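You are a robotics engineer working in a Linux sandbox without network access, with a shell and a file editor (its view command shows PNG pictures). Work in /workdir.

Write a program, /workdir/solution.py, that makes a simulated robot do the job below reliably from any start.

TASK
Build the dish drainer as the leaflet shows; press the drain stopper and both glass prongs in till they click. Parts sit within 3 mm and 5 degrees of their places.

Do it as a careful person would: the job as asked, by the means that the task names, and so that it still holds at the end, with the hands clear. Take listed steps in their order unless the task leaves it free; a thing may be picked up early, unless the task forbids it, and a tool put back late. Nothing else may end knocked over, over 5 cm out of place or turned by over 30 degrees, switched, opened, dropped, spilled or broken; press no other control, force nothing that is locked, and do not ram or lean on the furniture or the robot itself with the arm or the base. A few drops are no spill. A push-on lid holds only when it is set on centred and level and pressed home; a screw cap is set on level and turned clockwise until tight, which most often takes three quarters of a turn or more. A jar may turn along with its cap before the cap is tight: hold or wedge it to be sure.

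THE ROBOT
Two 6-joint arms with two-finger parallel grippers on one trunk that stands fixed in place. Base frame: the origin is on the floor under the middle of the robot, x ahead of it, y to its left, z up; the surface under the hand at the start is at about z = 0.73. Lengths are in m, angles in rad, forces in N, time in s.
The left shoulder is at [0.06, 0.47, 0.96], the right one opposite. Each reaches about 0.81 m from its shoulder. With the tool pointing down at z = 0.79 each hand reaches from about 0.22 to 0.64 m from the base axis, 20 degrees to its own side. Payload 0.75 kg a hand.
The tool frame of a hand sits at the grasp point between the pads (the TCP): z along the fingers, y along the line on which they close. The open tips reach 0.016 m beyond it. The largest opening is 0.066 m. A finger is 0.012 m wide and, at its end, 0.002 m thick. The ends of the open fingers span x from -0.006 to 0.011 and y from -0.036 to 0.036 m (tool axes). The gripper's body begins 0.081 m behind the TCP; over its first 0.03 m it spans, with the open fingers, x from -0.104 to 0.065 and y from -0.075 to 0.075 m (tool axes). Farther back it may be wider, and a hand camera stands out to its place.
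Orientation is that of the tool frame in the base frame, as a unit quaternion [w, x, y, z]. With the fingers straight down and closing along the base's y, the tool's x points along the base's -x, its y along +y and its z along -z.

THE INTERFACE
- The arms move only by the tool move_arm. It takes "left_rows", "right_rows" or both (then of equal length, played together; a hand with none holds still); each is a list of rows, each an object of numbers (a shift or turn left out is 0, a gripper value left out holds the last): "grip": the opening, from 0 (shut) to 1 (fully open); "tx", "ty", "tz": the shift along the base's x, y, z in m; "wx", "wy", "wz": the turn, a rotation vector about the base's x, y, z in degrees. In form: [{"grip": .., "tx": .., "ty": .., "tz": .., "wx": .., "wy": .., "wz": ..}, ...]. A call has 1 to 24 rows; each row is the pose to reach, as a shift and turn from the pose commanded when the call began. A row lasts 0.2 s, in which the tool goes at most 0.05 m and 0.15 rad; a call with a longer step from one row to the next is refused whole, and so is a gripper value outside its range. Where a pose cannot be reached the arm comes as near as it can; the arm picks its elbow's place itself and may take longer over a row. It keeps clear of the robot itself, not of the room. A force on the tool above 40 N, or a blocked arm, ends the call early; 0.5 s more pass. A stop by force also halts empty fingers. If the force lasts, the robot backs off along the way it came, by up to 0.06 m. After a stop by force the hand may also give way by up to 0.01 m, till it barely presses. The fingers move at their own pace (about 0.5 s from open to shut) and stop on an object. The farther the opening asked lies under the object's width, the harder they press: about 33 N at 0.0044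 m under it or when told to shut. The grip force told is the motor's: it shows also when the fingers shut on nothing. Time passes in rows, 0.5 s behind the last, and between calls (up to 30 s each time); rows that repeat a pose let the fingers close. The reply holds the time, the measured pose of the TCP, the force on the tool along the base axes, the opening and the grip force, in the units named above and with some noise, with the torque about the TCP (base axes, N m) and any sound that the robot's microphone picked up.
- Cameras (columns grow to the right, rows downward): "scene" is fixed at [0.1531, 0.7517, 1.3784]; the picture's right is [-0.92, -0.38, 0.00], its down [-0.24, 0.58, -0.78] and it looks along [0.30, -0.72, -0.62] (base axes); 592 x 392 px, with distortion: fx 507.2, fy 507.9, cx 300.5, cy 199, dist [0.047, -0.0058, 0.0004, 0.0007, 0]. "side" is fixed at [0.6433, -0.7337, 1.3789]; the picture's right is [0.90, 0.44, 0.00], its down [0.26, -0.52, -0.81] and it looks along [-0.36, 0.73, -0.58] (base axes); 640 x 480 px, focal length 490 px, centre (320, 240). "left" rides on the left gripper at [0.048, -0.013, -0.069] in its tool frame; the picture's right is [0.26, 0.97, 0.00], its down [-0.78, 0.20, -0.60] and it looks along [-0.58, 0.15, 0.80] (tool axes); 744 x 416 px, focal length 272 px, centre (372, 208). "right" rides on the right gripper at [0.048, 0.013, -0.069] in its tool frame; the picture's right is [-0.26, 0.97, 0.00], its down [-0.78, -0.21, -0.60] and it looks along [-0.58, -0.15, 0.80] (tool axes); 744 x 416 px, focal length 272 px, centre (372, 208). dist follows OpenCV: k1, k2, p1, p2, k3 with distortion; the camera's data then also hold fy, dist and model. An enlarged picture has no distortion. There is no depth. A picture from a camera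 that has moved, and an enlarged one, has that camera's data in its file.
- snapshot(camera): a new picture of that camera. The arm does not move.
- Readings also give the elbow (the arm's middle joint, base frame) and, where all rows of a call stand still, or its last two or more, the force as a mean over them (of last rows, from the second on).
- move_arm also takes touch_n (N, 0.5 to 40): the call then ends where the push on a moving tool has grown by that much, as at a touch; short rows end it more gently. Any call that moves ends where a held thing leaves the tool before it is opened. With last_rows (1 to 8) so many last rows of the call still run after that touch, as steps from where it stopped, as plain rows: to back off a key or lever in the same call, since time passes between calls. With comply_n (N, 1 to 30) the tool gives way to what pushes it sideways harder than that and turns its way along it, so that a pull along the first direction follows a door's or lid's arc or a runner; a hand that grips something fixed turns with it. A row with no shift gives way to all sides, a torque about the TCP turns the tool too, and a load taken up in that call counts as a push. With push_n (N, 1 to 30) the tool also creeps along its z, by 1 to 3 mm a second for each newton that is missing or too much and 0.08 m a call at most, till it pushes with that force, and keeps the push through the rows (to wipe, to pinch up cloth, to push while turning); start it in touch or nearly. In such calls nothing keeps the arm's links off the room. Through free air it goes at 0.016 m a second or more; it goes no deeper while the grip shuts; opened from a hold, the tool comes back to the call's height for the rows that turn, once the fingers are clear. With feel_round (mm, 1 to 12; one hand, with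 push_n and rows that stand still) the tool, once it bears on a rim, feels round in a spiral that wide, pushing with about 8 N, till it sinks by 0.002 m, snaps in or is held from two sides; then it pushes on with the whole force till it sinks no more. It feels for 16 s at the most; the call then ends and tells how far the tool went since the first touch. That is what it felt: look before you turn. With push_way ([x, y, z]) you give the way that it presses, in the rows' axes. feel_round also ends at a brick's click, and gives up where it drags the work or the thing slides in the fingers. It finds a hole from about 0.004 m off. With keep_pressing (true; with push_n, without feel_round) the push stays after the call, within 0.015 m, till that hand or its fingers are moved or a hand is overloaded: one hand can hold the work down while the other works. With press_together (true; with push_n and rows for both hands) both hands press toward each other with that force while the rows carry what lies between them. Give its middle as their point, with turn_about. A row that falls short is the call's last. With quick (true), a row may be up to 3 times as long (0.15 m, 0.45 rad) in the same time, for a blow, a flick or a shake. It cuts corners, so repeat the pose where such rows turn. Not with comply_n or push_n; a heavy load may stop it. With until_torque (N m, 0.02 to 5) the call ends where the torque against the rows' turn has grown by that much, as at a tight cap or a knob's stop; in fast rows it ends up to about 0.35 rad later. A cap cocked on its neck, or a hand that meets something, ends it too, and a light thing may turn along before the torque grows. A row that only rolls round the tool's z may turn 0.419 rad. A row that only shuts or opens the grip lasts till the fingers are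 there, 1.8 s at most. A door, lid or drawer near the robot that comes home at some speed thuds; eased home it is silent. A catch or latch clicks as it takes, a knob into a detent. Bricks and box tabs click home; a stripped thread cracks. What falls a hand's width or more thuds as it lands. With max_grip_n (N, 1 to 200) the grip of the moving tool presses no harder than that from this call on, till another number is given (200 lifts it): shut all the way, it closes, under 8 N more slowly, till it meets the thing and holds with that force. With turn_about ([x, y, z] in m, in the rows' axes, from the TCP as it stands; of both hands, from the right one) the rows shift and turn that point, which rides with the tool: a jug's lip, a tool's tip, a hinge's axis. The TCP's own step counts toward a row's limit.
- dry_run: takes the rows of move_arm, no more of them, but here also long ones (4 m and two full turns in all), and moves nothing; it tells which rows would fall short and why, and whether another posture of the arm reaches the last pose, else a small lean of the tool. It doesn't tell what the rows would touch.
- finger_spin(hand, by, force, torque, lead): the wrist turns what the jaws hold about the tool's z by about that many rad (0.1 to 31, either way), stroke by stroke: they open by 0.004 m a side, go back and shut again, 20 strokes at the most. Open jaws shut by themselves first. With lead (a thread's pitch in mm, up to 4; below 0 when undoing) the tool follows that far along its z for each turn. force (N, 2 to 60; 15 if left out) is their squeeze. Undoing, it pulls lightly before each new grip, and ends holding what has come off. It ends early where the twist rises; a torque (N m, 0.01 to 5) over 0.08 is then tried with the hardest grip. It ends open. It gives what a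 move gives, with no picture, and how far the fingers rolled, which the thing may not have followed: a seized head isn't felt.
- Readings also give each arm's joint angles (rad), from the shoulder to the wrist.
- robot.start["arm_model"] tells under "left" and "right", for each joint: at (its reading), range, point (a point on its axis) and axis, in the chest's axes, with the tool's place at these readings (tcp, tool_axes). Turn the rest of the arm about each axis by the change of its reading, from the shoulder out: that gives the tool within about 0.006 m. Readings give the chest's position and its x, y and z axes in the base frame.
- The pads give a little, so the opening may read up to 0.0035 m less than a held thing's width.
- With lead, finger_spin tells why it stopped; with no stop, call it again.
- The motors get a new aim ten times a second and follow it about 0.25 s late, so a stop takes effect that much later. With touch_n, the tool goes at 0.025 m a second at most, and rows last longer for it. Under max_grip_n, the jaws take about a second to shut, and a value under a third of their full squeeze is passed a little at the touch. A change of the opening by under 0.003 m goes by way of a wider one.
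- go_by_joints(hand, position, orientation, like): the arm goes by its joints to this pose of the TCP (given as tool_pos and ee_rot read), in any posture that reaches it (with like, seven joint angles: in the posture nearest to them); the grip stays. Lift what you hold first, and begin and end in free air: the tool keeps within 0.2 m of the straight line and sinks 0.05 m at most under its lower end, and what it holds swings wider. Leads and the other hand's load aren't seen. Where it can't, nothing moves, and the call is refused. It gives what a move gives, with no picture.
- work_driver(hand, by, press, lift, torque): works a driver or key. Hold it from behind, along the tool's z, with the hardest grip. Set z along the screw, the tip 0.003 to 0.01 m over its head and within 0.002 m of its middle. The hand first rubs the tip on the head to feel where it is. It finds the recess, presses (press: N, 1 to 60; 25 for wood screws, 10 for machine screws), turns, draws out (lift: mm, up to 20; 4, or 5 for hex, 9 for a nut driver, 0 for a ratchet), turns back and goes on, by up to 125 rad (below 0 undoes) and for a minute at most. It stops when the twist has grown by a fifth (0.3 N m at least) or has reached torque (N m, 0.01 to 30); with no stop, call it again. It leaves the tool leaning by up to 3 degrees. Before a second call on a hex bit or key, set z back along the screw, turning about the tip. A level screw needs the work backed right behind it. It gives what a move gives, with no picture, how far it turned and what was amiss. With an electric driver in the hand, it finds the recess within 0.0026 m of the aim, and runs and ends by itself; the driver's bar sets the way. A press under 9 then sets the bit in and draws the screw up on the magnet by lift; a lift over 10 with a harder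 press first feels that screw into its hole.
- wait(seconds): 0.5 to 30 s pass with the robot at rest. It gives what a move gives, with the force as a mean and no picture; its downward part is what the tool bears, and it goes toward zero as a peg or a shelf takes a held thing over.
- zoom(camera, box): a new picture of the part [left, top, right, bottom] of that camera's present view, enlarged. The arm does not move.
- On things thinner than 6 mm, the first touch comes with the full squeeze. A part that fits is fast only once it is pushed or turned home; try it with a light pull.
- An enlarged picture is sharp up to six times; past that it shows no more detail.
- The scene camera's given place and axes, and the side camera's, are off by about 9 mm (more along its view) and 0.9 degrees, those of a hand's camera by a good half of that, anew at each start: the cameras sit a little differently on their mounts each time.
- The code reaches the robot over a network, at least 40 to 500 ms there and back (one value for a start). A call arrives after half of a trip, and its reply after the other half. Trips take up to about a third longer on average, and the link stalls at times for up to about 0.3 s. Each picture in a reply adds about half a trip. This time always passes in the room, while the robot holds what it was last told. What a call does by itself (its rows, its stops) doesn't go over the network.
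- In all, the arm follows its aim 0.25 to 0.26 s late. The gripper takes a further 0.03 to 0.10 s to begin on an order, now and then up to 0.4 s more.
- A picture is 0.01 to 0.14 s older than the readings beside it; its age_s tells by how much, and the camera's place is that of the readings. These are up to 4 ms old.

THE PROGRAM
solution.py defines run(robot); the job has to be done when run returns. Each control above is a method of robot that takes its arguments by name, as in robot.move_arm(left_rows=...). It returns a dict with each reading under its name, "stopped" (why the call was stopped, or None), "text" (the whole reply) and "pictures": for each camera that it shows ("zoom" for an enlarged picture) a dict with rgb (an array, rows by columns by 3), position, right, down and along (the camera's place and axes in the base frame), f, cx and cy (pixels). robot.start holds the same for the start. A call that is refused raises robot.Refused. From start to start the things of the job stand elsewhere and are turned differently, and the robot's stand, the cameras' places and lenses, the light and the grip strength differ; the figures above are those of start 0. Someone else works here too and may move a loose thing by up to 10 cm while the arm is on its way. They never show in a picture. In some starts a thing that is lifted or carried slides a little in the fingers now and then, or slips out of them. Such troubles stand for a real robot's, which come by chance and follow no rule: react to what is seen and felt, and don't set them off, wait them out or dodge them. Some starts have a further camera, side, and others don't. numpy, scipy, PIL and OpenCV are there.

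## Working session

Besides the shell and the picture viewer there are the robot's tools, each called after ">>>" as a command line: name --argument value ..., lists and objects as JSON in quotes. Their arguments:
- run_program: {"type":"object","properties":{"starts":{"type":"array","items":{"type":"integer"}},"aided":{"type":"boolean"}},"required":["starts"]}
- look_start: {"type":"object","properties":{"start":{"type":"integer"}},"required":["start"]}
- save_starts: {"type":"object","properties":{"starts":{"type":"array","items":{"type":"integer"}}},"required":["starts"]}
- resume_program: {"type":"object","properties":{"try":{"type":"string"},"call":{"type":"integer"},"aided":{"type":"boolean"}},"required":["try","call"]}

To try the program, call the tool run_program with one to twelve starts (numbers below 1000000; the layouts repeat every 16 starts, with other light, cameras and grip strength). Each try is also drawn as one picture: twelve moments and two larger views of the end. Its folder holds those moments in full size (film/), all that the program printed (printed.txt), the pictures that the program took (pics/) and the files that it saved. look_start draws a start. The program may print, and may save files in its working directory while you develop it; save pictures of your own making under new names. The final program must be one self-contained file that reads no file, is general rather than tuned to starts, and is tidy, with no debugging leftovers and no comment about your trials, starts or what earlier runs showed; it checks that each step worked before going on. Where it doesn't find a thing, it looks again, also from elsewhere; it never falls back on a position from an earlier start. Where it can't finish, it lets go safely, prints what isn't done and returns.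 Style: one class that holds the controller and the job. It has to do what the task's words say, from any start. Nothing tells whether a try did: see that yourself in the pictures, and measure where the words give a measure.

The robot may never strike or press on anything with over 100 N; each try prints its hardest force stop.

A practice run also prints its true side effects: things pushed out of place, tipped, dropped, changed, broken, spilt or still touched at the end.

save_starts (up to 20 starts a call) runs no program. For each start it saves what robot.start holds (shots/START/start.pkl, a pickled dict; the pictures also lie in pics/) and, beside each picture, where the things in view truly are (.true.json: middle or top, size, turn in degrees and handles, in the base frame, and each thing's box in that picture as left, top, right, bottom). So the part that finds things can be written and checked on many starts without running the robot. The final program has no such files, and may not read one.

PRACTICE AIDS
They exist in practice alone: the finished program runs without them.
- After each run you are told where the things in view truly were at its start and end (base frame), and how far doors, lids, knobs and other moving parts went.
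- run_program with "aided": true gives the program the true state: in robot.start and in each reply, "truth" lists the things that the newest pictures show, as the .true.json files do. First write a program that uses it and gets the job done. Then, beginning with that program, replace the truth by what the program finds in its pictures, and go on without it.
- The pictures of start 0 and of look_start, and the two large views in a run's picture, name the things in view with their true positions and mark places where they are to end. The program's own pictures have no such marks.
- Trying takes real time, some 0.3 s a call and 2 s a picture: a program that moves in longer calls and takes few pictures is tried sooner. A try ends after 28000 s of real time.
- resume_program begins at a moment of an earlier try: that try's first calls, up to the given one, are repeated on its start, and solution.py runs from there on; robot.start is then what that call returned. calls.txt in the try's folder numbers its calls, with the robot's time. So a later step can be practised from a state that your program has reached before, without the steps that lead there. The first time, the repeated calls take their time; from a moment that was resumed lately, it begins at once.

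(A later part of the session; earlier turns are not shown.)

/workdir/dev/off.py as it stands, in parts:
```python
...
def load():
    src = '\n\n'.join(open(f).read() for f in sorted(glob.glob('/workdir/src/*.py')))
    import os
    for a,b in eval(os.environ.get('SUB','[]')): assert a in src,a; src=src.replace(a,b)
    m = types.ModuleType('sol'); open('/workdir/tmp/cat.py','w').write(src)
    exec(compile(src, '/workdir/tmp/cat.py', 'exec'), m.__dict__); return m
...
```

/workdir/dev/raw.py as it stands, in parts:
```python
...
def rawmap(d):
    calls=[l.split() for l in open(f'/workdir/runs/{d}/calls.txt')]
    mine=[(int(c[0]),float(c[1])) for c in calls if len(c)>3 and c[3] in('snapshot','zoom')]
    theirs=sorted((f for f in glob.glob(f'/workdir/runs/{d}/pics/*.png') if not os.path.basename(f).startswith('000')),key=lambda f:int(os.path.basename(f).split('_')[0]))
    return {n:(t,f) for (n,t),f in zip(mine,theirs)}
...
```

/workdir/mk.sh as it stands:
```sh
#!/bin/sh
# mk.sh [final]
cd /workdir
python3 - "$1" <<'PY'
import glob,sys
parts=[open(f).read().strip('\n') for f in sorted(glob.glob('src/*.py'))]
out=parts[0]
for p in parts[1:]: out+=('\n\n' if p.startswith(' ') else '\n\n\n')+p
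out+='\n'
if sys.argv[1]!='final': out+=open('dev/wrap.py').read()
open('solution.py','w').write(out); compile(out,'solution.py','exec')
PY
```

```bash
cd /workdir; head -8 runs/034_start300/printed.txt | cut -c1-200; cat dev/raw.py; ls runs/034_start300/film runs/034_start307/film; ./mk.sh; cp solution.py tmp/sol_035.py
```

```text
Setback: the rail slipped out of the fingers
Setback: stopped in row 3 (left hand): the force on the tool passed its limit at 40 N (the readings are from after the stop) (hand on the other arm); the commanded pose is now the measured one
Setback: stopped in row 5 (left hand): the force on the tool passed its limit at 40 N (the readings are from after the stop) (hand on the other arm); the commanded pose is now the measured one
Setback: stopped in row 5 (left hand): the force on the tool passed its limit at 40 N (the readings are from after the stop) (hand on the other arm); the commanded pose is now the measured one
Setback: stopped in row 5 (left hand): the force on the tool passed its limit at 40 N (the readings are from after the stop) (hand on the other arm); the commanded pose is now the measured one
Setback: stopped in row 5 (left hand): the force on the tool passed its limit at 40 N (the readings are from after the stop) (hand on the other arm); the commanded pose is now the measured one
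Setback: stopped in row 4 (right hand): the force on the tool passed its limit at 40 N (the readings are from after the stop); the commanded pose is now the measured one
Setback: stopped in row 4 (right hand): the force on the tool passed its limit at 40 N (the readings are from after the stop); the commanded pose is now the measured one
"raw.py RUN cols scale calls... (runs without a log)"
from off import *
from PIL import Image
def rawmap(d):
    calls=[l.split() for l in open(f'/workdir/runs/{d}/calls.txt')]
    mine=[(int(c[0]),float(c[1])) for c in calls if len(c)>3 and c[3] in('snapshot','zoom')]
    theirs=sorted((f for f in glob.glob(f'/workdir/runs/{d}/pics/*.png') if not os.path.basename(f).startswith('000')),key=lambda f:int(os.path.basename(f).split('_')[0]))
    return {n:(t,f) for (n,t),f in zip(mine,theirs)}
if __name__=='__main__':
    R=rawmap(sys.argv[1]); ims=[]
    for n in map(int,sys.argv[4:]):
        n=min(R,key=lambda k:abs(k-n)); t,f=R[n]; im=np.array(Image.open(f).convert('RGB')).astype('f4')
        im=np.clip(im*min(2.5,200/np.percentile(im,95)),0,255).astype(np.uint8); s=float(sys.argv[3])
        im=cv2.resize(im,(int(744*s),int(416*s)),interpolation=cv2.INTER_AREA); cv2.putText(im,'%d %ds %s'%(n,t,os.path.basename(f)),(3,12),0,.45,(255,255,0)); ims.append(im)
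    mont(ims,'/workdir/tmp/a.png',int(sys.argv[2]))
runs/034_start300/film:
00_0s.png
01_42s.png
02_70s.png
03_116s.png
04_166s.png
05_241s.png
06_304s.png
07_418s.png
08_585s.png
09_770s.png
10_867s.png
11_1006s.png

runs/034_start307/film:
00_0s.png
01_60s.png
02_98s.png
03_163s.png
04_231s.png
05_368s.png
06_506s.png
07_734s.png
08_860s.png
09_1062s.png
10_1246s.png
11_1499s.png
```

View /workdir/runs/034_start300/film.png

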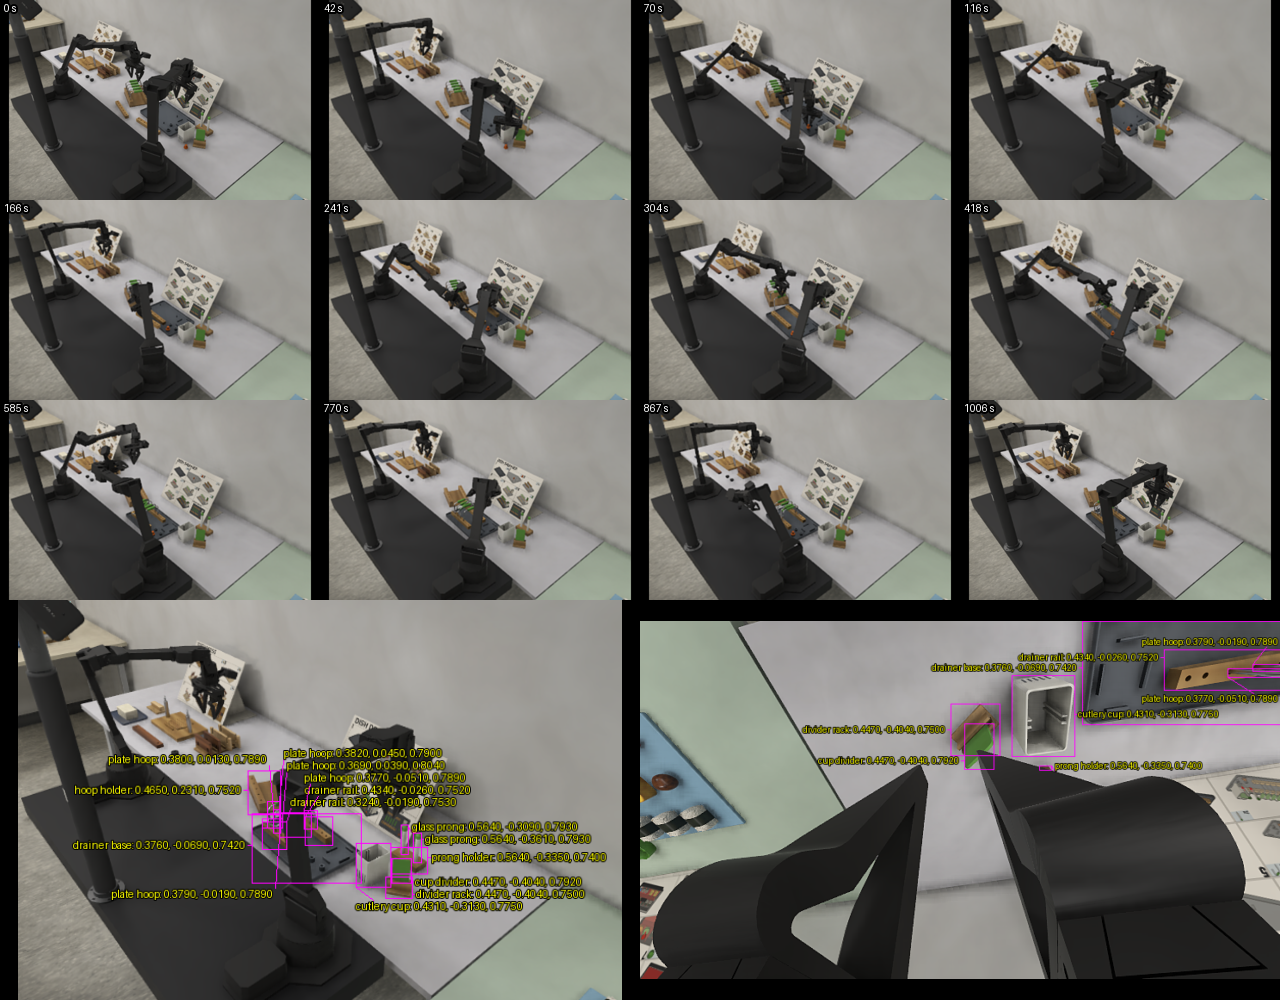

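>>> run_program --starts '[300,301,307]' --aided true

```text
start 300: the program ran to its end; ended at 813 s after 611 calls; force stops 0; side effects: none; picture: runs/035_start300/film.png
truly, at the start (base frame, m): drainer base middle [0.474, -0.095, 0.742], turned -92.0 degrees; drainer rail middle [0.303, 0.167, 0.741], turned -103.0 degrees; drainer rail middle [0.325, -0.089, 0.741], turned -86.0 degrees; plate hoop middle [0.496, 0.3, 0.789], turned -112.0 degrees; plate hoop middle [0.481, 0.264, 0.789], turned -112.0 degrees; plate hoop middle [0.466, 0.229, 0.789], turned -112.0 degrees; plate hoop middle [0.452, 0.194, 0.789], turned -112.0 degrees; plate hoop middle [0.437, 0.159, 0.789], turned -112.0 degrees; cutlery cup middle [0.431, -0.313, 0.775], turned -94.0 degrees; cup divider middle [0.447, -0.404, 0.792], turned -55.0 degrees; glass prong middle [0.564, -0.309, 0.793], turned 90.0 degrees; glass prong middle [0.564, -0.361, 0.793], turned 90.0 degrees; drain stopper middle [0.371, -0.373, 0.743], turned 84.0 degrees; divider rack middle [0.447, -0.404, 0.75], turned -55.0 degrees; prong holder middle [0.564, -0.335, 0.74], turned -90.0 degrees; hoop holder middle [0.466, 0.229, 0.752], turned -112.0 degrees
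truly, at the end (base frame, m): drainer base middle [0.377, -0.069, 0.742], turned -93.0 degrees; drainer rail middle [0.325, -0.019, 0.749], turned 87.0 degrees; drainer rail middle [0.434, -0.025, 0.749], turned 87.0 degrees; plate hoop middle [0.378, -0.054, 0.789], turned -93.0 degrees; plate hoop middle [0.376, -0.087, 0.789], turned -93.0 degrees; plate hoop middle [0.383, 0.042, 0.789], turned -93.0 degrees; plate hoop middle [0.381, 0.01, 0.789], turned -93.0 degrees; plate hoop middle [0.379, -0.022, 0.789], turned -93.0 degrees; cutlery cup middle [0.414, -0.184, 0.783], turned -94.0 degrees; cup divider middle [0.414, -0.184, 0.794], turned 86.0 degrees; glass prong middle [0.338, -0.151, 0.797], turned 113.0 degrees; glass prong middle [0.336, -0.201, 0.797], turned 146.0 degrees; drain stopper middle [0.297, -0.173, 0.754], turned 76.0 degrees; divider rack middle [0.449, -0.403, 0.75], turned -55.0 degrees; prong holder middle [0.565, -0.335, 0.74], turned -89.0 degrees; hoop holder middle [0.463, 0.232, 0.752], turned -113.0 degrees
Setback: the cup is not where it was

start 301: the program ran to its end; ended at 804 s after 612 calls; force stops 0; side effects: none; picture: runs/035_start301/film.png
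truly, at the start (base frame, m): drainer base middle [0.543, -0.07, 0.742], turned -90.0 degrees; drainer rail middle [0.369, -0.004, 0.741], turned -115.0 degrees; drainer rail middle [0.366, -0.306, 0.741], turned 91.0 degrees; plate hoop middle [0.567, 0.336, 0.789], turned -98.0 degrees; plate hoop middle [0.561, 0.299, 0.789], turned -98.0 degrees; plate hoop middle [0.556, 0.261, 0.789], turned -98.0 degrees; plate hoop middle [0.551, 0.223, 0.789], turned -98.0 degrees; plate hoop middle [0.546, 0.186, 0.789], turned -98.0 degrees; cutlery cup middle [0.595, -0.423, 0.775], turned -75.0 degrees; cup divider middle [0.481, -0.313, 0.792], turned -63.0 degrees; glass prong middle [0.597, -0.284, 0.793], turned 88.0 degrees; glass prong middle [0.595, -0.336, 0.793], turned 88.0 degrees; drain stopper middle [0.423, -0.495, 0.743], turned -177.0 degrees; divider rack middle [0.481, -0.313, 0.75], turned -63.0 degrees; prong holder middle [0.596, -0.31, 0.74], turned -92.0 degrees; hoop holder middle [0.556, 0.261, 0.752], turned -98.0 degrees
truly, at the end (base frame, m): drainer base middle [0.438, -0.028, 0.742], turned -87.0 degrees; drainer rail middle [0.491, 0.022, 0.749], turned -87.0 degrees; drainer rail middle [0.381, 0.016, 0.749], turned -87.0 degrees; plate hoop middle [0.433, 0.083, 0.789], turned -87.0 degrees; plate hoop middle [0.434, 0.051, 0.789], turned -87.0 degrees; plate hoop middle [0.436, 0.019, 0.789], turned -87.0 degrees; plate hoop middle [0.44, -0.046, 0.789], turned 94.0 degrees; plate hoop middle [0.438, -0.013, 0.789], turned -87.0 degrees; cutlery cup middle [0.487, -0.138, 0.783], turned -87.0 degrees; cup divider middle [0.487, -0.139, 0.794], turned 93.0 degrees; glass prong middle [0.408, -0.114, 0.797], turned 93.0 degrees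; glass prong middle [0.411, -0.163, 0.797], turned 92.0 degrees; drain stopper middle [0.37, -0.14, 0.754], turned -150.0 degrees; divider rack middle [0.48, -0.314, 0.75], turned -63.0 degrees; hoop holder middle [0.559, 0.261, 0.752], turned -98.0 degrees; prong holder middle [0.595, -0.31, 0.74], turned -91.0 degrees

start 307: the program ran to its end; ended at 767 s after 558 calls; force stops 0; side effects: none; picture: runs/035_start307/film.png
truly, at the start (base frame, m): drainer base middle [0.546, 0.113, 0.742], turned -90.0 degrees; drainer rail middle [0.342, 0.202, 0.741], turned -79.0 degrees; drainer rail middle [0.384, -0.064, 0.741], turned -91.0 degrees; plate hoop middle [0.504, 0.502, 0.789], turned -80.0 degrees; plate hoop middle [0.511, 0.465, 0.789], turned -80.0 degrees; plate hoop middle [0.517, 0.427, 0.789], turned -80.0 degrees; plate hoop middle [0.524, 0.39, 0.789], turned -80.0 degrees; plate hoop middle [0.531, 0.352, 0.789], turned -80.0 degrees; cutlery cup middle [0.476, -0.144, 0.775], turned -93.0 degrees; cup divider middle [0.606, -0.297, 0.792], turned -65.0 degrees; glass prong middle [0.582, -0.097, 0.793], turned 86.0 degrees; glass prong middle [0.579, -0.149, 0.793], turned 86.0 degrees; drain stopper middle [0.356, 0.068, 0.743], turned -63.0 degrees; rice roll middle [0.551, -0.815, 0.753], turned -90.0 degrees; omelette slice middle [0.469, -0.88, 0.75], turned -90.0 degrees; hoop holder middle [0.517, 0.427, 0.752], turned -80.0 degrees
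truly, at the end (base frame, m): drainer base middle [0.451, 0.104, 0.742], turned -90.0 degrees; drainer rail middle [0.396, 0.151, 0.749], turned -90.0 degrees; drainer rail middle [0.506, 0.152, 0.749], turned -90.0 degrees; plate hoop middle [0.451, 0.216, 0.789], turned -90.0 degrees; plate hoop middle [0.45, 0.183, 0.789], turned -90.0 degrees; plate hoop middle [0.451, 0.152, 0.789], turned -90.0 degrees; plate hoop middle [0.451, 0.119, 0.789], turned -90.0 degrees; plate hoop middle [0.45, 0.087, 0.789], turned -89.0 degrees; cutlery cup middle [0.495, -0.008, 0.783], turned -90.0 degrees; cup divider middle [0.495, -0.007, 0.794], turned 90.0 degrees; glass prong middle [0.417, -0.03, 0.797], turned 149.0 degrees; glass prong middle [0.417, 0.02, 0.797], turned 119.0 degrees; drain stopper middle [0.377, -0.004, 0.754], turned -55.0 degrees; hoop holder middle [0.51, 0.428, 0.752], turned -80.0 degrees; divider rack middle [0.606, -0.297, 0.75], turned -65.0 degrees
```

```bash
cd /workdir && for r in 025 026 027 028 029 030 031 032 033 034 035; do echo "$r: n=$(ls -d runs/${r}_* 2>/dev/null| wc -l) slips in: $(grep -l "slipped\|left the tool" runs/${r}_*/printed.txt 2>/dev/null | sed 's/.*start//; s/\/.*//' | tr '\n' ' ')"; done
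cat > dev/rawl.py <<'E'
"rawl.py RUN c0 c1: tool poses at the pictures of a run without a log"
from raw import *
m=load()
R=rawmap(sys.argv[1]); a,b=map(int,sys.argv[2:4])
for n,(t,f) in R.items():
    if a<=n<=b:
        j=json.load(open(f[:-4]+'.json')); j=j.get('camera',j)
        p=np.array(j['position']); al=np.array(j['along']); ri=np.array(j['right']); do=np.array(j['down'])
        name=os.path.basename(f).split('_')[1][:-4]
        if name=='zoom': print(n,int(t),'zoom',np.round(p,3)); continue
        s=1 if name=='left' else -1
        C=np.array([[0.26*s,0.97,0],[-0.78,0.2*s,-0.6],[-0.58,0.15*s,0.8]]).T
        Rt=np.array([ri,do,al]).T@C.T; tcp=p-Rt@[0.048,-0.013*s,-0.069]
        print(n,int(t),name[0],'tcp',np.round(tcp,3),'z',np.round(Rt[:,2],2),'x',np.round(Rt[:,0],2))
E
cd dev; python3 rawl.py 034_start307 440 600
```

```text
025: n=10 slips in: 36 38 39 
026: n=6 slips in: 
027: n=10 slips in: 49 
028: n=12 slips in: 
029: n=4 slips in: 
030: n=12 slips in: 
031: n=3 slips in: 203 
032: n=8 slips in: 209 
033: n=12 slips in: 
034: n=12 slips in: 300 301 307 
035: n=3 slips in: 
441 619 r tcp [ 0.562 -0.222  0.862] z [ 0.17  0.12 -0.98] x [-0.71 -0.68 -0.21]
443 625 r tcp [ 0.632 -0.225  0.873] z [ 0.18  0.38 -0.9 ] x [0.49 0.77 0.42]
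445 627 l tcp [0.54  0.035 0.946] z [ 0.12 -0.53 -0.84] x [-0.25  0.8  -0.55]
447 633 r tcp [ 0.605 -0.211  0.812] z [ 0.33  0.36 -0.87] x [0.62 0.63 0.48]
449 635 r tcp [ 0.622 -0.194  0.761] z [ 0.32  0.36 -0.88] x [0.62 0.63 0.48]
456 646 r tcp [ 0.631 -0.179  0.778] z [ 0.31  0.34 -0.89] x [0.61 0.65 0.46]
460 658 l tcp [ 0.377 -0.127  0.913] z [ 0.5  -0.51 -0.71] x [-0.51  0.49 -0.72]
461 658 r tcp [ 0.6   -0.29   0.946] z [ 0.74  0.37 -0.56] x [-0.51 -0.22 -0.84]
469 681 r tcp [ 0.53  -0.307  1.01 ] z [-0.03 -0.03 -1.  ] x [-0.89 -0.47  0.03]
471 685 r tcp [ 0.536 -0.414  0.986] z [ 0.03  0.25 -0.97] x [-0.29 -0.93 -0.26]
473 687 l tcp [ 0.497 -0.031  0.929] z [ 0.19 -0.71 -0.68] x [-0.24  0.64 -0.74]
475 692 r tcp [ 0.577 -0.306  0.887] z [-0.03 -0.05 -1.  ] x [-0.73 -0.69  0.05]
477 696 r tcp [ 0.583 -0.248  0.883] z [ 0.15 -0.25 -0.96] x [-0.67  0.69 -0.29]
478 696 l tcp [ 0.498 -0.032  0.934] z [ 0.19 -0.72 -0.67] x [-0.24  0.63 -0.75]
481 707 r tcp [ 0.58  -0.242  0.908] z [ 0.3  -0.67 -0.68] x [-0.27  0.62 -0.74]
483 709 r tcp [ 0.599 -0.273  0.872] z [ 0.3  -0.66 -0.69] x [-0.26  0.64 -0.73]
490 718 r tcp [ 0.608 -0.293  0.896] z [ 0.29 -0.67 -0.68] x [-0.26  0.63 -0.74]
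494 731 l tcp [0.369 0.076 0.955] z [ 0.33 -0.38 -0.87] x [-0.65  0.58 -0.51]
495 731 r tcp [ 0.478 -0.024  1.036] z [-0.05  0.66 -0.75] x [-0.07 -0.76 -0.66]
500 738 zoom [0.307 0.118 0.992]
501 738 r tcp [ 0.489 -0.012  0.938] z [-0.01  0.68 -0.73] x [-0.02 -0.73 -0.69]
505 742 zoom [0.307 0.118 0.992]
506 742 r tcp [ 0.49  -0.014  0.932] z [-0.01  0.69 -0.73] x [-0.02 -0.73 -0.69]
511 747 zoom [0.307 0.118 0.991]
512 748 r tcp [ 0.489 -0.014  0.919] z [-0.01  0.68 -0.73] x [-0.01 -0.73 -0.69]
527 766 zoom [0.307 0.117 0.99 ]
528 766 r tcp [ 0.483 -0.051  0.878] z [-0.01  0.7  -0.71] x [-0.01 -0.71 -0.71]
530 771 r tcp [ 0.555 -0.164  0.922] z [ 0.29  0.09 -0.95] x [-0.86 -0.43 -0.31]
535 777 r tcp [ 0.451 -0.162  0.951] z [ 0.22  0.11 -0.97] x [-0.86 -0.46 -0.25]
537 781 r tcp [ 0.542 -0.254  0.94 ] z [-0.04  0.24 -0.97] x [-0.04 -0.98 -0.25]
539 783 l tcp [ 0.43  -0.017  0.905] z [ 0.34 -0.38 -0.86] x [-0.63  0.58 -0.52]
541 788 l tcp [0.324 0.186 1.079] z [-0.33 -0.09 -0.94] x [-0.93 -0.16  0.34]
544 796 r tcp [ 0.324 -0.206  1.075] z [-0.35 -0.02 -0.94] x [-0.93  0.2   0.34]
546 798 l tcp [0.386 0.25  1.074] z [-0.16 -0.1  -0.98] x [-0.98 -0.17  0.17]
548 800 r tcp [ 0.377 -0.268  1.071] z [-0.19  0.01 -0.98] x [-0.97  0.21  0.19]
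550 802 l tcp [0.44  0.191 1.064] z [-0.01 -0.05 -1.  ] x [-0.99 -0.17  0.02]
552 804 r tcp [ 0.44  -0.208  1.062] z [-0.01 -0.03 -1.  ] x [-0.98  0.21  0.  ]
554 807 l tcp [0.524 0.293 1.065] z [-0.01 -0.06 -1.  ] x [-0.94  0.35 -0.02]
556 809 r tcp [ 0.519 -0.306  1.066] z [-0.03 -0.01 -1.  ] x [-0.96 -0.31  0.03]
558 812 l tcp [0.506 0.413 1.075] z [-0.05 -0.08 -1.  ] x [-0.88 -0.49  0.07]
560 815 r tcp [ 0.498 -0.429  1.072] z [-0.1  0.  -1. ] x [-0.85  0.53  0.08]
562 818 l tcp [0.333 0.372 1.076] z [-0.31  0.04 -0.95] x [-0.9   0.33  0.3 ]
564 821 r tcp [ 0.326 -0.389  1.078] z [-0.34 -0.12 -0.93] x [-0.89 -0.28  0.36]
566 824 l tcp [0.32  0.191 1.064] z [-0.35 -0.1  -0.93] x [-0.92 -0.17  0.36]
568 826 r tcp [ 0.321 -0.205  1.061] z [-0.35  0.01 -0.94] x [-0.92  0.21  0.34]
570 828 l tcp [0.38  0.25  1.072] z [-0.17 -0.09 -0.98] x [-0.98 -0.17  0.18]
572 830 r tcp [ 0.378 -0.267  1.071] z [-0.18  0.01 -0.98] x [-0.97  0.2   0.17]
574 832 l tcp [0.443 0.19  1.065] z [-0.   -0.06 -1.  ] x [-0.99 -0.16  0.01]
576 835 r tcp [ 0.439 -0.208  1.062] z [-0.01 -0.03 -1.  ] x [-0.98  0.21  0.  ]
578 838 l tcp [0.525 0.293 1.066] z [ 0.   -0.06 -1.  ] x [-0.94  0.35 -0.03]
580 840 r tcp [ 0.521 -0.307  1.068] z [-0.04 -0.02 -1.  ] x [-0.96 -0.31  0.04]
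582 843 l tcp [0.506 0.413 1.076] z [-0.04 -0.08 -1.  ] x [-0.87 -0.5   0.07]
584 846 r tcp [ 0.495 -0.428  1.071] z [-0.09  0.   -1.  ] x [-0.85  0.53  0.08]
586 849 l tcp [0.333 0.371 1.076] z [-0.31  0.05 -0.95] x [-0.9   0.33  0.3 ]
588 852 r tcp [ 0.327 -0.387  1.077] z [-0.34 -0.12 -0.93] x [-0.9  -0.28  0.36]
590 855 l tcp [0.32  0.191 1.065] z [-0.35 -0.1  -0.93] x [-0.93 -0.16  0.36]
592 857 r tcp [ 0.32  -0.207  1.06 ] z [-0.35  0.01 -0.94] x [-0.92  0.21  0.35]
594 859 l tcp [0.383 0.249 1.07 ] z [-0.17 -0.1  -0.98] x [-0.98 -0.17  0.18]
596 861 r tcp [ 0.378 -0.269  1.07 ] z [-0.18  0.01 -0.98] x [-0.97  0.2   0.18]
598 863 l tcp [0.44  0.192 1.063] z [-0.01 -0.05 -1.  ] x [-0.99 -0.17  0.02]
600 866 r tcp [ 0.44  -0.209  1.062] z [-0.02 -0.04 -1.  ] x [-0.98  0.21  0.01]
```

```bash
cd /workdir/dev; python3 rawl.py 034_start307 405 441; python3 raw.py 034_start307 3 0.55 420 425 430 439 441 445 447 449 456 460 461 469 473 477 481 530 535 539
```

```text
405 569 r tcp [ 0.491 -0.009  0.846] z [ 0.57 -0.03 -0.82] x [-0.82  0.01 -0.58]
409 573 zoom [0.38  0.231 0.943]
410 573 r tcp [ 0.49  -0.013  0.835] z [ 0.57 -0.04 -0.82] x [-0.82  0.   -0.58]
420 584 zoom [0.379 0.232 0.942]
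421 584 r tcp [ 0.466 -0.008  0.865] z [ 0.59 -0.01 -0.8 ] x [-0.81  0.02 -0.6 ]
423 589 r tcp [ 0.58  -0.242  0.911] z [ 0.3  -0.68 -0.67] x [-0.28  0.62 -0.75]
425 591 r tcp [ 0.596 -0.274  0.867] z [ 0.3  -0.66 -0.69] x [-0.27  0.64 -0.73]
432 600 r tcp [ 0.607 -0.289  0.902] z [ 0.3  -0.65 -0.7 ] x [-0.26  0.65 -0.72]
435 608 r tcp [ 0.439 -0.2    1.014] z [-0.01 -0.03 -1.  ] x [-0.9  -0.46  0.02]
437 611 r tcp [ 0.501 -0.273  1.01 ] z [-0.05 -0.03 -1.  ] x [ 0.23 -0.98  0.02]
439 614 l tcp [ 0.399 -0.049  0.942] z [ 0.26 -0.46 -0.85] x [-0.45  0.72 -0.53]
441 619 r tcp [ 0.562 -0.222  0.862] z [ 0.17  0.12 -0.98] x [-0.71 -0.68 -0.21]
```

View /workdir/tmp/a.png

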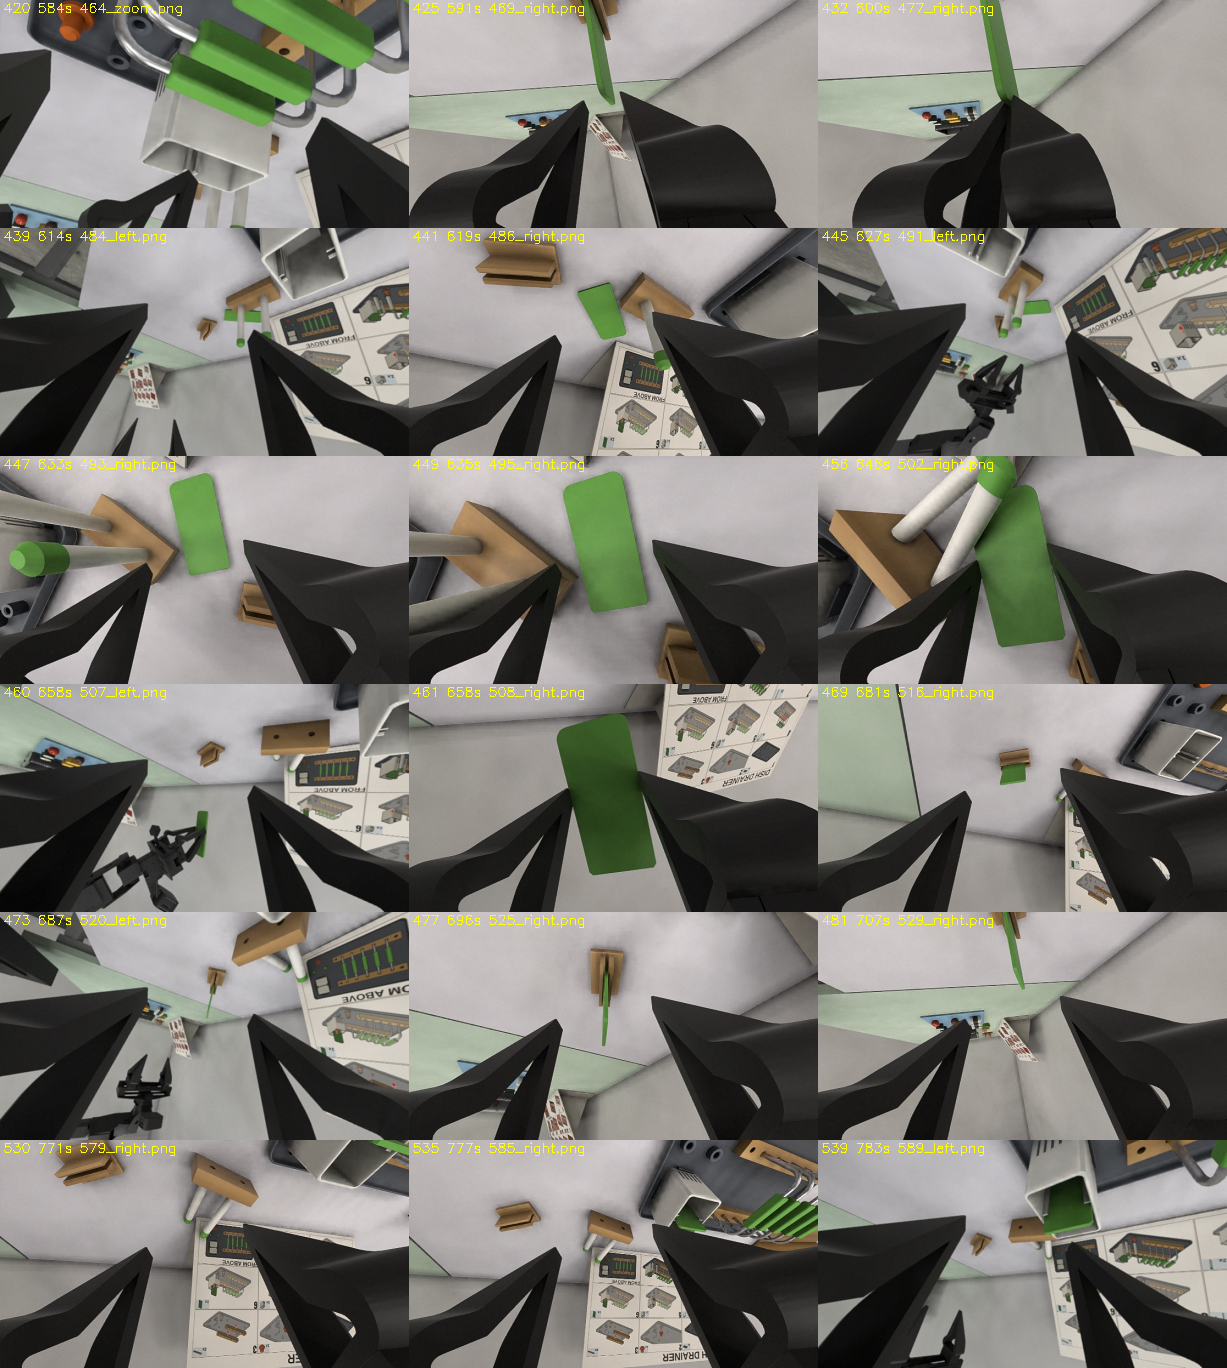

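```bash
cd /workdir/dev; python3 rawl.py 034_start300 340 520 | grep -v zoom; sed -n '385,440p' ../runs/034_start300/calls.txt | awk '{printf "%s:%s%s ", $1,$2,substr($4,1,1)}'
```

```text
342 488 l tcp [0.415 0.085 0.968] z [-0.2  -0.21 -0.96] x [ 0.47  0.84 -0.29]
343 488 r tcp [ 0.339 -0.027  0.993] z [ 0.89  0.03 -0.45] x [-0.45 -0.   -0.9 ]
349 494 r tcp [ 0.335 -0.025  0.881] z [ 0.88  0.05 -0.48] x [-0.48 -0.01 -0.88]
353 496 r tcp [ 0.336 -0.026  0.875] z [ 0.88  0.05 -0.47] x [-0.47 -0.01 -0.89]
369 515 r tcp [ 0.292 -0.029  0.874] z [ 0.87  0.09 -0.48] x [-0.48 -0.03 -0.88]
371 521 l tcp [0.509 0.254 0.919] z [-0.36  0.16 -0.92] x [-0.85  0.37  0.39]
373 523 l tcp [0.496 0.262 0.871] z [-0.35  0.12 -0.93] x [-0.87  0.35  0.36]
380 531 l tcp [0.485 0.265 0.893] z [-0.35  0.11 -0.93] x [-0.87  0.35  0.37]
385 543 l tcp [0.359 0.032 1.037] z [-0.23 -0.56 -0.8 ] x [-0.95 -0.09  0.33]
386 543 r tcp [0.241 0.041 1.08 ] z [ 0.93  0.06 -0.37] x [-0.27 -0.56 -0.79]
388 545 r tcp [0.289 0.035 1.049] z [ 0.92  0.06 -0.39] x [-0.28 -0.57 -0.78]
398 566 r tcp [0.307 0.051 1.061] z [ 0.93  0.13 -0.34] x [-0.21 -0.56 -0.81]
400 569 r tcp [0.326 0.034 1.068] z [ 0.94  0.08 -0.34] x [-0.24 -0.54 -0.81]
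402 571 r tcp [0.317 0.044 1.076] z [ 0.94  0.11 -0.31] x [-0.2  -0.54 -0.83]
404 574 r tcp [0.306 0.054 1.079] z [ 0.94  0.16 -0.3 ] x [-0.17 -0.54 -0.83]
406 577 r tcp [0.308 0.051 1.102] z [ 0.95  0.17 -0.26] x [-0.14 -0.51 -0.86]
413 589 l tcp [0.401 0.181 0.997] z [-0.21 -0.21 -0.95] x [ 0.48  0.83 -0.3 ]
417 602 l tcp [0.413 0.085 1.016] z [-0.19 -0.47 -0.86] x [-0.2  -0.85  0.51]
419 605 r tcp [0.226 0.007 0.993] z [ 0.3   0.14 -0.95] x [-0.81 -0.5  -0.33]
423 623 l tcp [0.389 0.045 0.892] z [-0.03  0.05 -1.  ] x [ 0.97 -0.25 -0.05]
425 627 l tcp [0.351 0.086 0.885] z [-0.02 -0.21 -0.98] x [-0.03  0.98 -0.21]
427 629 r tcp [0.172 0.073 0.949] z [ 0.56  0.07 -0.82] x [-0.82 -0.04 -0.57]
430 643 r tcp [ 0.338 -0.08   0.87 ] z [-0.02  0.78 -0.62] x [-0.9  -0.29 -0.35]
432 645 r tcp [ 0.344 -0.037  0.848] z [-0.    0.81 -0.59] x [-0.88 -0.29 -0.4 ]
440 662 r tcp [ 0.351 -0.082  0.866] z [-0.25  0.66 -0.71] x [0.83 0.53 0.2 ]
442 664 r tcp [ 0.346 -0.034  0.846] z [-0.21  0.71 -0.67] x [0.85 0.48 0.24]
451 682 r tcp [ 0.425 -0.035  0.876] z [-0.58  0.4  -0.71] x [-0.67 -0.74  0.13]
456 689 l tcp [0.3   0.085 0.997] z [-0.06  0.03 -1.  ] x [-0.51  0.86  0.05]
458 693 l tcp [0.397 0.115 1.015] z [-0.08 -0.   -1.  ] x [ 0.7   0.72 -0.06]
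460 696 r tcp [ 0.205 -0.058  0.958] z [ 0.38  0.4  -0.83] x [-0.51 -0.66 -0.56]
462 704 l tcp [0.329 0.026 0.925] z [-0.06  0.07 -1.  ] x [-1.   -0.02  0.05]
464 708 l tcp [0.371 0.085 0.931] z [-0.09  0.03 -1.  ] x [ 0.49  0.88 -0.03]
466 710 r tcp [0.174 0.041 0.947] z [ 0.54  0.18 -0.82] x [-0.78 -0.28 -0.57]
470 731 r tcp [ 0.372 -0.081  0.864] z [-0.19  0.77 -0.61] x [0.88 0.43 0.25]
472 733 r tcp [ 0.368 -0.031  0.844] z [-0.16  0.81 -0.56] x [0.87 0.4  0.32]
482 753 r tcp [ 0.373 -0.072  0.86 ] z [-0.28  0.73 -0.62] x [-0.83 -0.51 -0.23]
484 755 r tcp [ 0.365 -0.029  0.845] z [-0.22  0.79 -0.58] x [-0.86 -0.44 -0.28]
491 771 r tcp [ 0.354 -0.069  0.851] z [-0.33  0.71 -0.62] x [0.82 0.55 0.19]
493 773 r tcp [ 0.348 -0.032  0.844] z [-0.25  0.76 -0.6 ] x [0.85 0.47 0.25]
500 788 r tcp [ 0.35  -0.071  0.851] z [-0.25  0.75 -0.62] x [-0.86 -0.47 -0.23]
505 795 l tcp [0.307 0.094 1.001] z [-0.06  0.03 -1.  ] x [-0.51  0.86  0.06]
507 799 l tcp [0.395 0.12  1.009] z [-0.08  0.   -1.  ] x [ 0.7   0.72 -0.06]
510 805 r tcp [0.175 0.041 0.945] z [ 0.53  0.17 -0.83] x [-0.78 -0.3  -0.56]
513 815 l tcp [0.342 0.038 0.892] z [-0.04  0.06 -1.  ] x [-0.88  0.49  0.06]
515 821 l tcp [0.398 0.044 0.891] z [-0.08  0.04 -1.  ] x [ 0.97 -0.24 -0.09]
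517 823 r tcp [0.181 0.07  0.881] z [ 0.74  0.11 -0.66] x [-0.66 -0.04 -0.76]
520 832 l tcp [0.294 0.019 1.011] z [-0.08  0.07 -0.99] x [-0.97  0.25  0.09]
385:543.1s 386:543.4s 387:545.1m 388:545.2s 389:546.4m 390:547.8m 391:549.0m 392:550.1m 393:555.7m 394:556.7m 395:563.2m 396:565.5m 397:566.7m 398:566.8s 399:569.2m 400:569.4s 401:571.7m 402:571.8s 403:574.4m 404:574.5s 405:577.1m 406:577.2s 407:579.4m 408:580.7m 409:581.8m 410:582.8m 411:585.0m 412:589.6m 413:589.7s 414:595.5m 415:601.0m 416:602.1m 417:602.2s 418:605.0m 419:605.1s 420:613.4m 421:618.8m 422:623.4m 423:623.6s 424:627.6m 425:627.8s 426:629.8m 427:629.9s 428:638.9m 429:643.2m 430:643.4s 431:645.1m 432:645.2s 433:646.8m 434:648.5m 435:649.5m 436:650.9m 437:653.1m 438:660.9m 439:662.1m 440:662.3s 
```

```bash
cd /workdir/dev; python3 raw.py 034_start300 3 0.55 380 385 386 388 398 400 406 413 417 419 423 430
```

```text
(no output)
```

View /workdir/tmp/a.png

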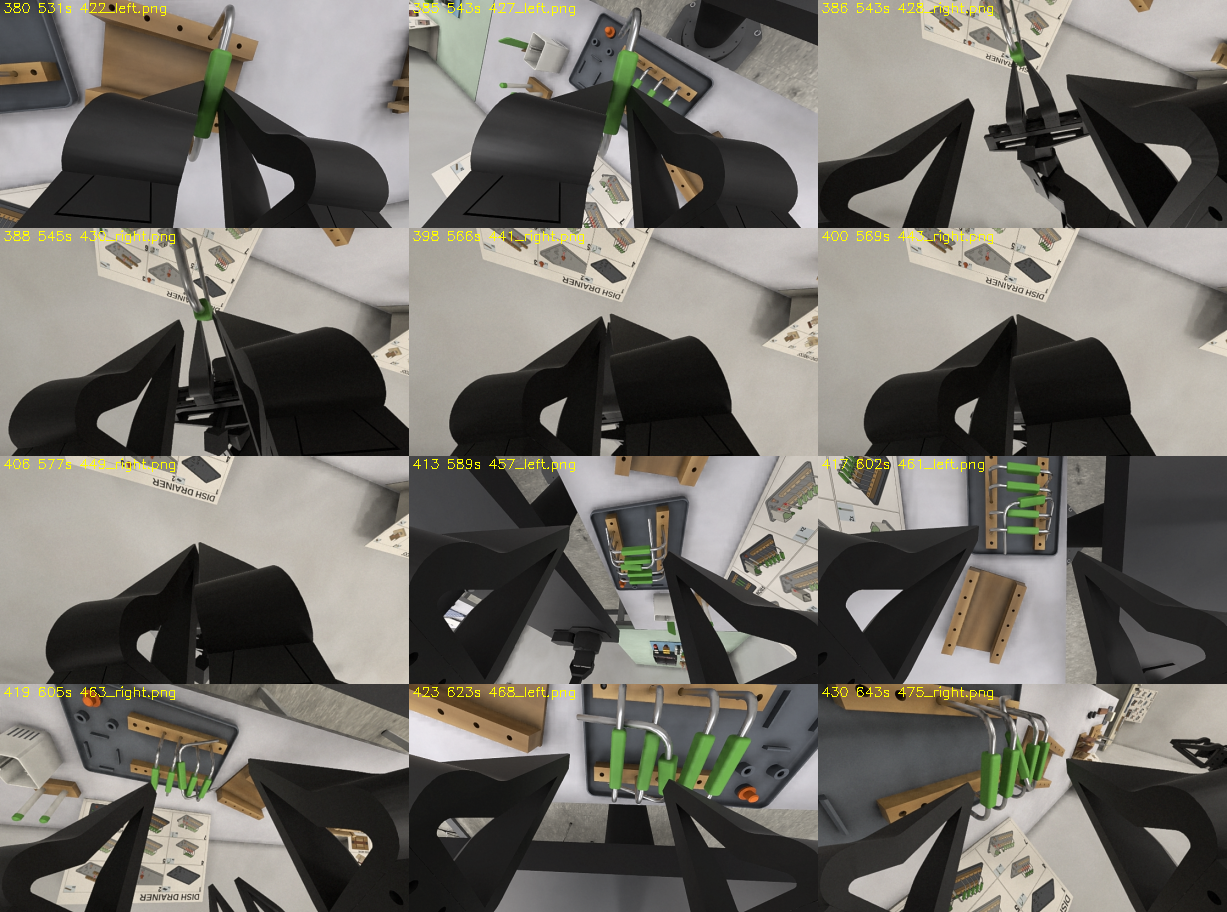

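```bash
cd /workdir/dev; python3 rawl.py 034_start301 60 760 | grep -v zoom | sed 's/ z \[.*//; s/tcp //; s/  */ /g; s/\[ /[/' | awk '{printf "%s %s%s %s %s | ", $1,$3,$4,$5,$6}' | sed 's/0\././g' | fold -w 3000
```

```text
63 r[.474 -.181 .819] | 68 r[.362 -.278 .818] | 70 r[.367 -.289 .778] | 77 r[.368 -.304 .801] | 81 l[.356 .04 .875] | 82 r[.483 -.039 .884] | 89 r[.491 -.033 .781] | 94 r[.49 -.033 .776] | 109 r[.488 -.054 .798] | 113 r[.362 -.035 .833] | 115 r[.365 -.02 .773] | 122 r[.375 -.008 .793] | 125 r[.353 -.182 1.009] | 127 r[.452 -.237 1.007] | 129 l[.304 -.007 .925] | 131 r[.457 -.146 .873] | 135 r[.437 -.064 .892] | 137 l[.287 -.014 .877] | 140 r[.382 -.051 .826] | 142 r[.404 -.067 .775] | 149 r[.423 -.069 .801] | 152 r[.384 -.233 1.01 | 154 r[.41 -.146 1.005] | 156 l[.421 .019 .877] | 158 r[.479 -.147 .942] | 160 r[.369 -.151 .932] | 162 l[.434 .052 .899] | 164 l[.441 .072 .835] | 166 l[.444 .048 .782] | 178 l[.347 .125 .878] | 180 r[.453 -.102 .837] | 185 r[.387 -.117 .99 | 187 r[.468 -.165 .993] | 189 l[.31 .03 .914] | 191 r[.348 -.151 .869] | 193 r[.412 -.061 .9 | 195 l[.299 .045 .925] | 198 r[.374 -.09 .855] | 200 r[.371 -.096 .799] | 207 r[.375 -.095 .822] | 213 r[.354 -.058 .963] | 214 l[.299 .019 1.054] | 216 l[.332 .012 1.012] | 227 l[.352 .081 .995] | 230 r[.341 .008 .846] | 231 l[.499 .051 .904] | 239 l[.511 .041 .795] | 242 l[.507 .042 .785] | 257 l[.51 .059 .814] | 259 l[.567 .334 .933] | 261 l[.562 .342 .872] | 268 l[.57 .337 .892] | 271 r[.418 -.077 .852] | 272 l[.442 .108 .994] | 280 l[.451 .099 .883] | 284 l[.451 .1 .874] | 303 l[.447 .098 .897] | 305 l[.544 .299 .927] | 307 l[.554 .306 .866] | 315 l[.564 .301 .893] | 318 l[.366 .089 1.015] | 320 l[.451 .114 1.023] | 322 r[.375 -.092 .947] | 324 l[.414 .096 .904] | 326 l[.479 .104 .896] |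 328 r[.457 -.094 .866] | 330 l[.538 .255 .927] | 332 l[.546 .268 .871] | 339 l[.557 .264 .892] | 342 r[.472 -.109 .858] | 343 l[.447 .079 .99 | 350 l[.451 .069 .881] | 354 l[.453 .069 .874] | 364 r[.339 -.08 .929] | 365 l[.453 .068 .872] | 368 l[.449 .069 .877] | 375 l[.454 .069 .872] | 385 r[.295 -.004 .855] | 386 l[.454 .068 .872] | 389 l[.451 .068 .878] | 392 l[.451 .07 .868] | 406 l[.439 .068 .89 | 408 l[.517 .234 .921] | 410 l[.536 .231 .864] | 417 l[.552 .228 .894] | 420 r[.382 -.125 .859] | 421 l[.446 .051 .989] | 427 l[.452 .039 .888] | 431 l[.451 .037 .88 | 438 r[.506 -.097 .833] | 439 l[.454 .038 .875] | 446 l[.451 .038 .889] | 451 l[.451 .039 .88 | 469 l[.433 .035 .898] | 471 l[.485 .197 .922] | 473 l[.512 .199 .863] | 480 l[.531 .194 .893] | 483 r[.468 -.139 .844] | 484 l[.425 .024 .986] | 491 l[.436 .004 .88 | 494 l[.434 .006 .872] | 511 l[.41 .003 .887] | 513 l[.399 -.011 .843] | 515 l[.428 -.013 .793] | 523 l[.443 -.015 .818] | 529 l[.341 .02 1.035] | 530 r[.306 -.057 1.087] | 532 r[.32 -.027 1.05 | 544 r[.331 -.093 1.031] | 547 l[.259 .061 .877] | 548 r[.447 -.05 .981] | 554 r[.46 -.038 .881] | 557 r[.46 -.038 .875] | 576 r[.441 -.037 .897] | 578 r[.583 -.424 .895] | 580 r[.592 -.427 .845] | 587 r[.597 -.422 .861] | 590 l[.337 -.094 .833] | 591 r[.5 -.137 .97 | 598 r[.512 -.129 .844] | 603 r[.512 -.127 .837] | 614 r[.504 -.125 .879] | 616 r[.503 -.35 .922] | 618 r[.486 -.334 .872] | 6
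25 r[.484 -.318 .895] | 628 l[.392 -.042 .969] | 629 r[.511 -.131 .981] | 634 r[.508 -.132 .941] | 640 r[.508 -.132 .933] | 646 r[.508 -.131 .921] | 663 l[.377 -.098 .902] | 664 r[.506 -.132 .849] | 666 r[.506 -.132 .849] | 668 r[.506 -.132 .849] | 670 r[.506 -.132 .849] | 676 r[.503 -.154 .889] | 678 r[.593 -.339 .929] | 680 r[.596 -.341 .875] | 687 r[.596 -.336 .894] | 691 l[.318 -.001 .912] | 692 r[.445 -.154 1.005] | 697 r[.436 -.153 .879] | 701 r[.435 -.156 .873] | 714 r[.433 -.156 .903] | 716 r[.586 -.289 .926] | 718 r[.593 -.291 .877] | 725 r[.6 -.286 .893] | 729 l[.313 .047 .912] | 730 r[.438 -.102 1. | 736 r[.432 -.105 .88 | 740 r[.431 -.105 .87 | 751 r[.424 -.11 .9 | 753 r[.433 -.118 .945] | 756 r[.485 -.062 .962] | 758 l[.278 -.041 .941] | 760 l[.398 .098 .899] | 
```

```bash
cd /workdir/dev; python3 rawl.py 034_start301 750 830 | grep -v zoom; python3 raw.py 034_start301 3 0.55 591 753 756 758 760 762 764 770 778 785 792 800
```

```text
751 979 r tcp [ 0.424 -0.11   0.9  ] z [ 0.12  0.05 -0.99] x [-0.78 -0.62 -0.13]
753 984 r tcp [ 0.433 -0.118  0.945] z [-0.05  0.24 -0.97] x [ 0.05 -0.97 -0.25]
756 995 r tcp [ 0.485 -0.062  0.962] z [-0.07  0.45 -0.89] x [-0.06  0.9   0.45]
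758 998 l tcp [ 0.278 -0.041  0.941] z [ 0.49  0.04 -0.87] x [-0.87  0.03 -0.5 ]
760 1002 l tcp [0.398 0.098 0.899] z [ 0.12 -0.18 -0.98] x [-0.7   0.68 -0.22]
762 1005 l tcp [0.459 0.095 0.902] z [-0.08  0.   -1.  ] x [ 0.72  0.7  -0.06]
765 1013 r tcp [ 0.291 -0.008  0.868] z [ 0.62  0.31 -0.72] x [-0.58 -0.43 -0.69]
767 1018 l tcp [0.387 0.112 1.022] z [-0.02  0.04 -1.  ] x [-0.48  0.88  0.04]
769 1020 l tcp [0.436 0.146 1.013] z [-0.06 -0.01 -1.  ] x [ 0.27  0.97 -0.03]
771 1022 r tcp [ 0.286 -0.001  0.944] z [ 0.43  0.22 -0.88] x [-0.73 -0.49 -0.48]
773 1027 l tcp [0.413 0.132 0.914] z [-0.03  0.02 -1.  ] x [-0.25  0.98  0.03]
775 1030 l tcp [0.469 0.132 0.921] z [-0.07 -0.02 -1.  ] x [ 0.88  0.49 -0.08]
777 1032 r tcp [0.325 0.03  0.837] z [ 0.62  0.32 -0.71] x [-0.58 -0.42 -0.71]
780 1047 r tcp [ 0.374 -0.182  0.831] z [ 0.38 -0.03 -0.92] x [0.92 0.14 0.37]
782 1049 r tcp [ 0.397 -0.183  0.78 ] z [ 0.43 -0.01 -0.9 ] x [0.9  0.14 0.42]
794 1064 r tcp [ 0.345 -0.233  0.867] z [ 0.43 -0.01 -0.9 ] x [0.9  0.13 0.42]
796 1069 l tcp [0.371 0.106 0.851] z [ 0.32 -0.29 -0.9 ] x [ 0.67 -0.62  0.43]
802 1083 l tcp [0.371 0.12  0.997] z [-0.06  0.04 -1.  ] x [-0.7   0.72  0.07]
804 1086 l tcp [0.455 0.173 1.001] z [-0.07 -0.01 -1.  ] x [ 0.51  0.86 -0.05]
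807 1096 r tcp [0.281 0.021 0.917] z [ 0.41  0.17 -0.9 ] x [-0.74 -0.52 -0.44]
811 1110 l tcp [0.448 0.045 0.894] z [-0.2  -0.47 -0.86] x [-0.23 -0.84  0.51]
814 1117 l tcp [0.434 0.125 0.897] z [-0.19 -0.46 -0.87] x [ 0.23  0.84 -0.5 ]
816 1118 r tcp [ 0.32  -0.031  0.891] z [ 0.43  0.22 -0.87] x [-0.72 -0.5  -0.49]
818 1126 l tcp [0.486 0.078 0.843] z [-0.17 -0.55 -0.82] x [-0.75  0.62 -0.26]
820 1128 l tcp [0.488 0.046 0.812] z [-0.15 -0.6  -0.79] x [-0.76  0.58 -0.3 ]
826 1136 l tcp [0.484 0.077 0.848] z [-0.19 -0.55 -0.81] x [-0.75  0.62 -0.25]
```

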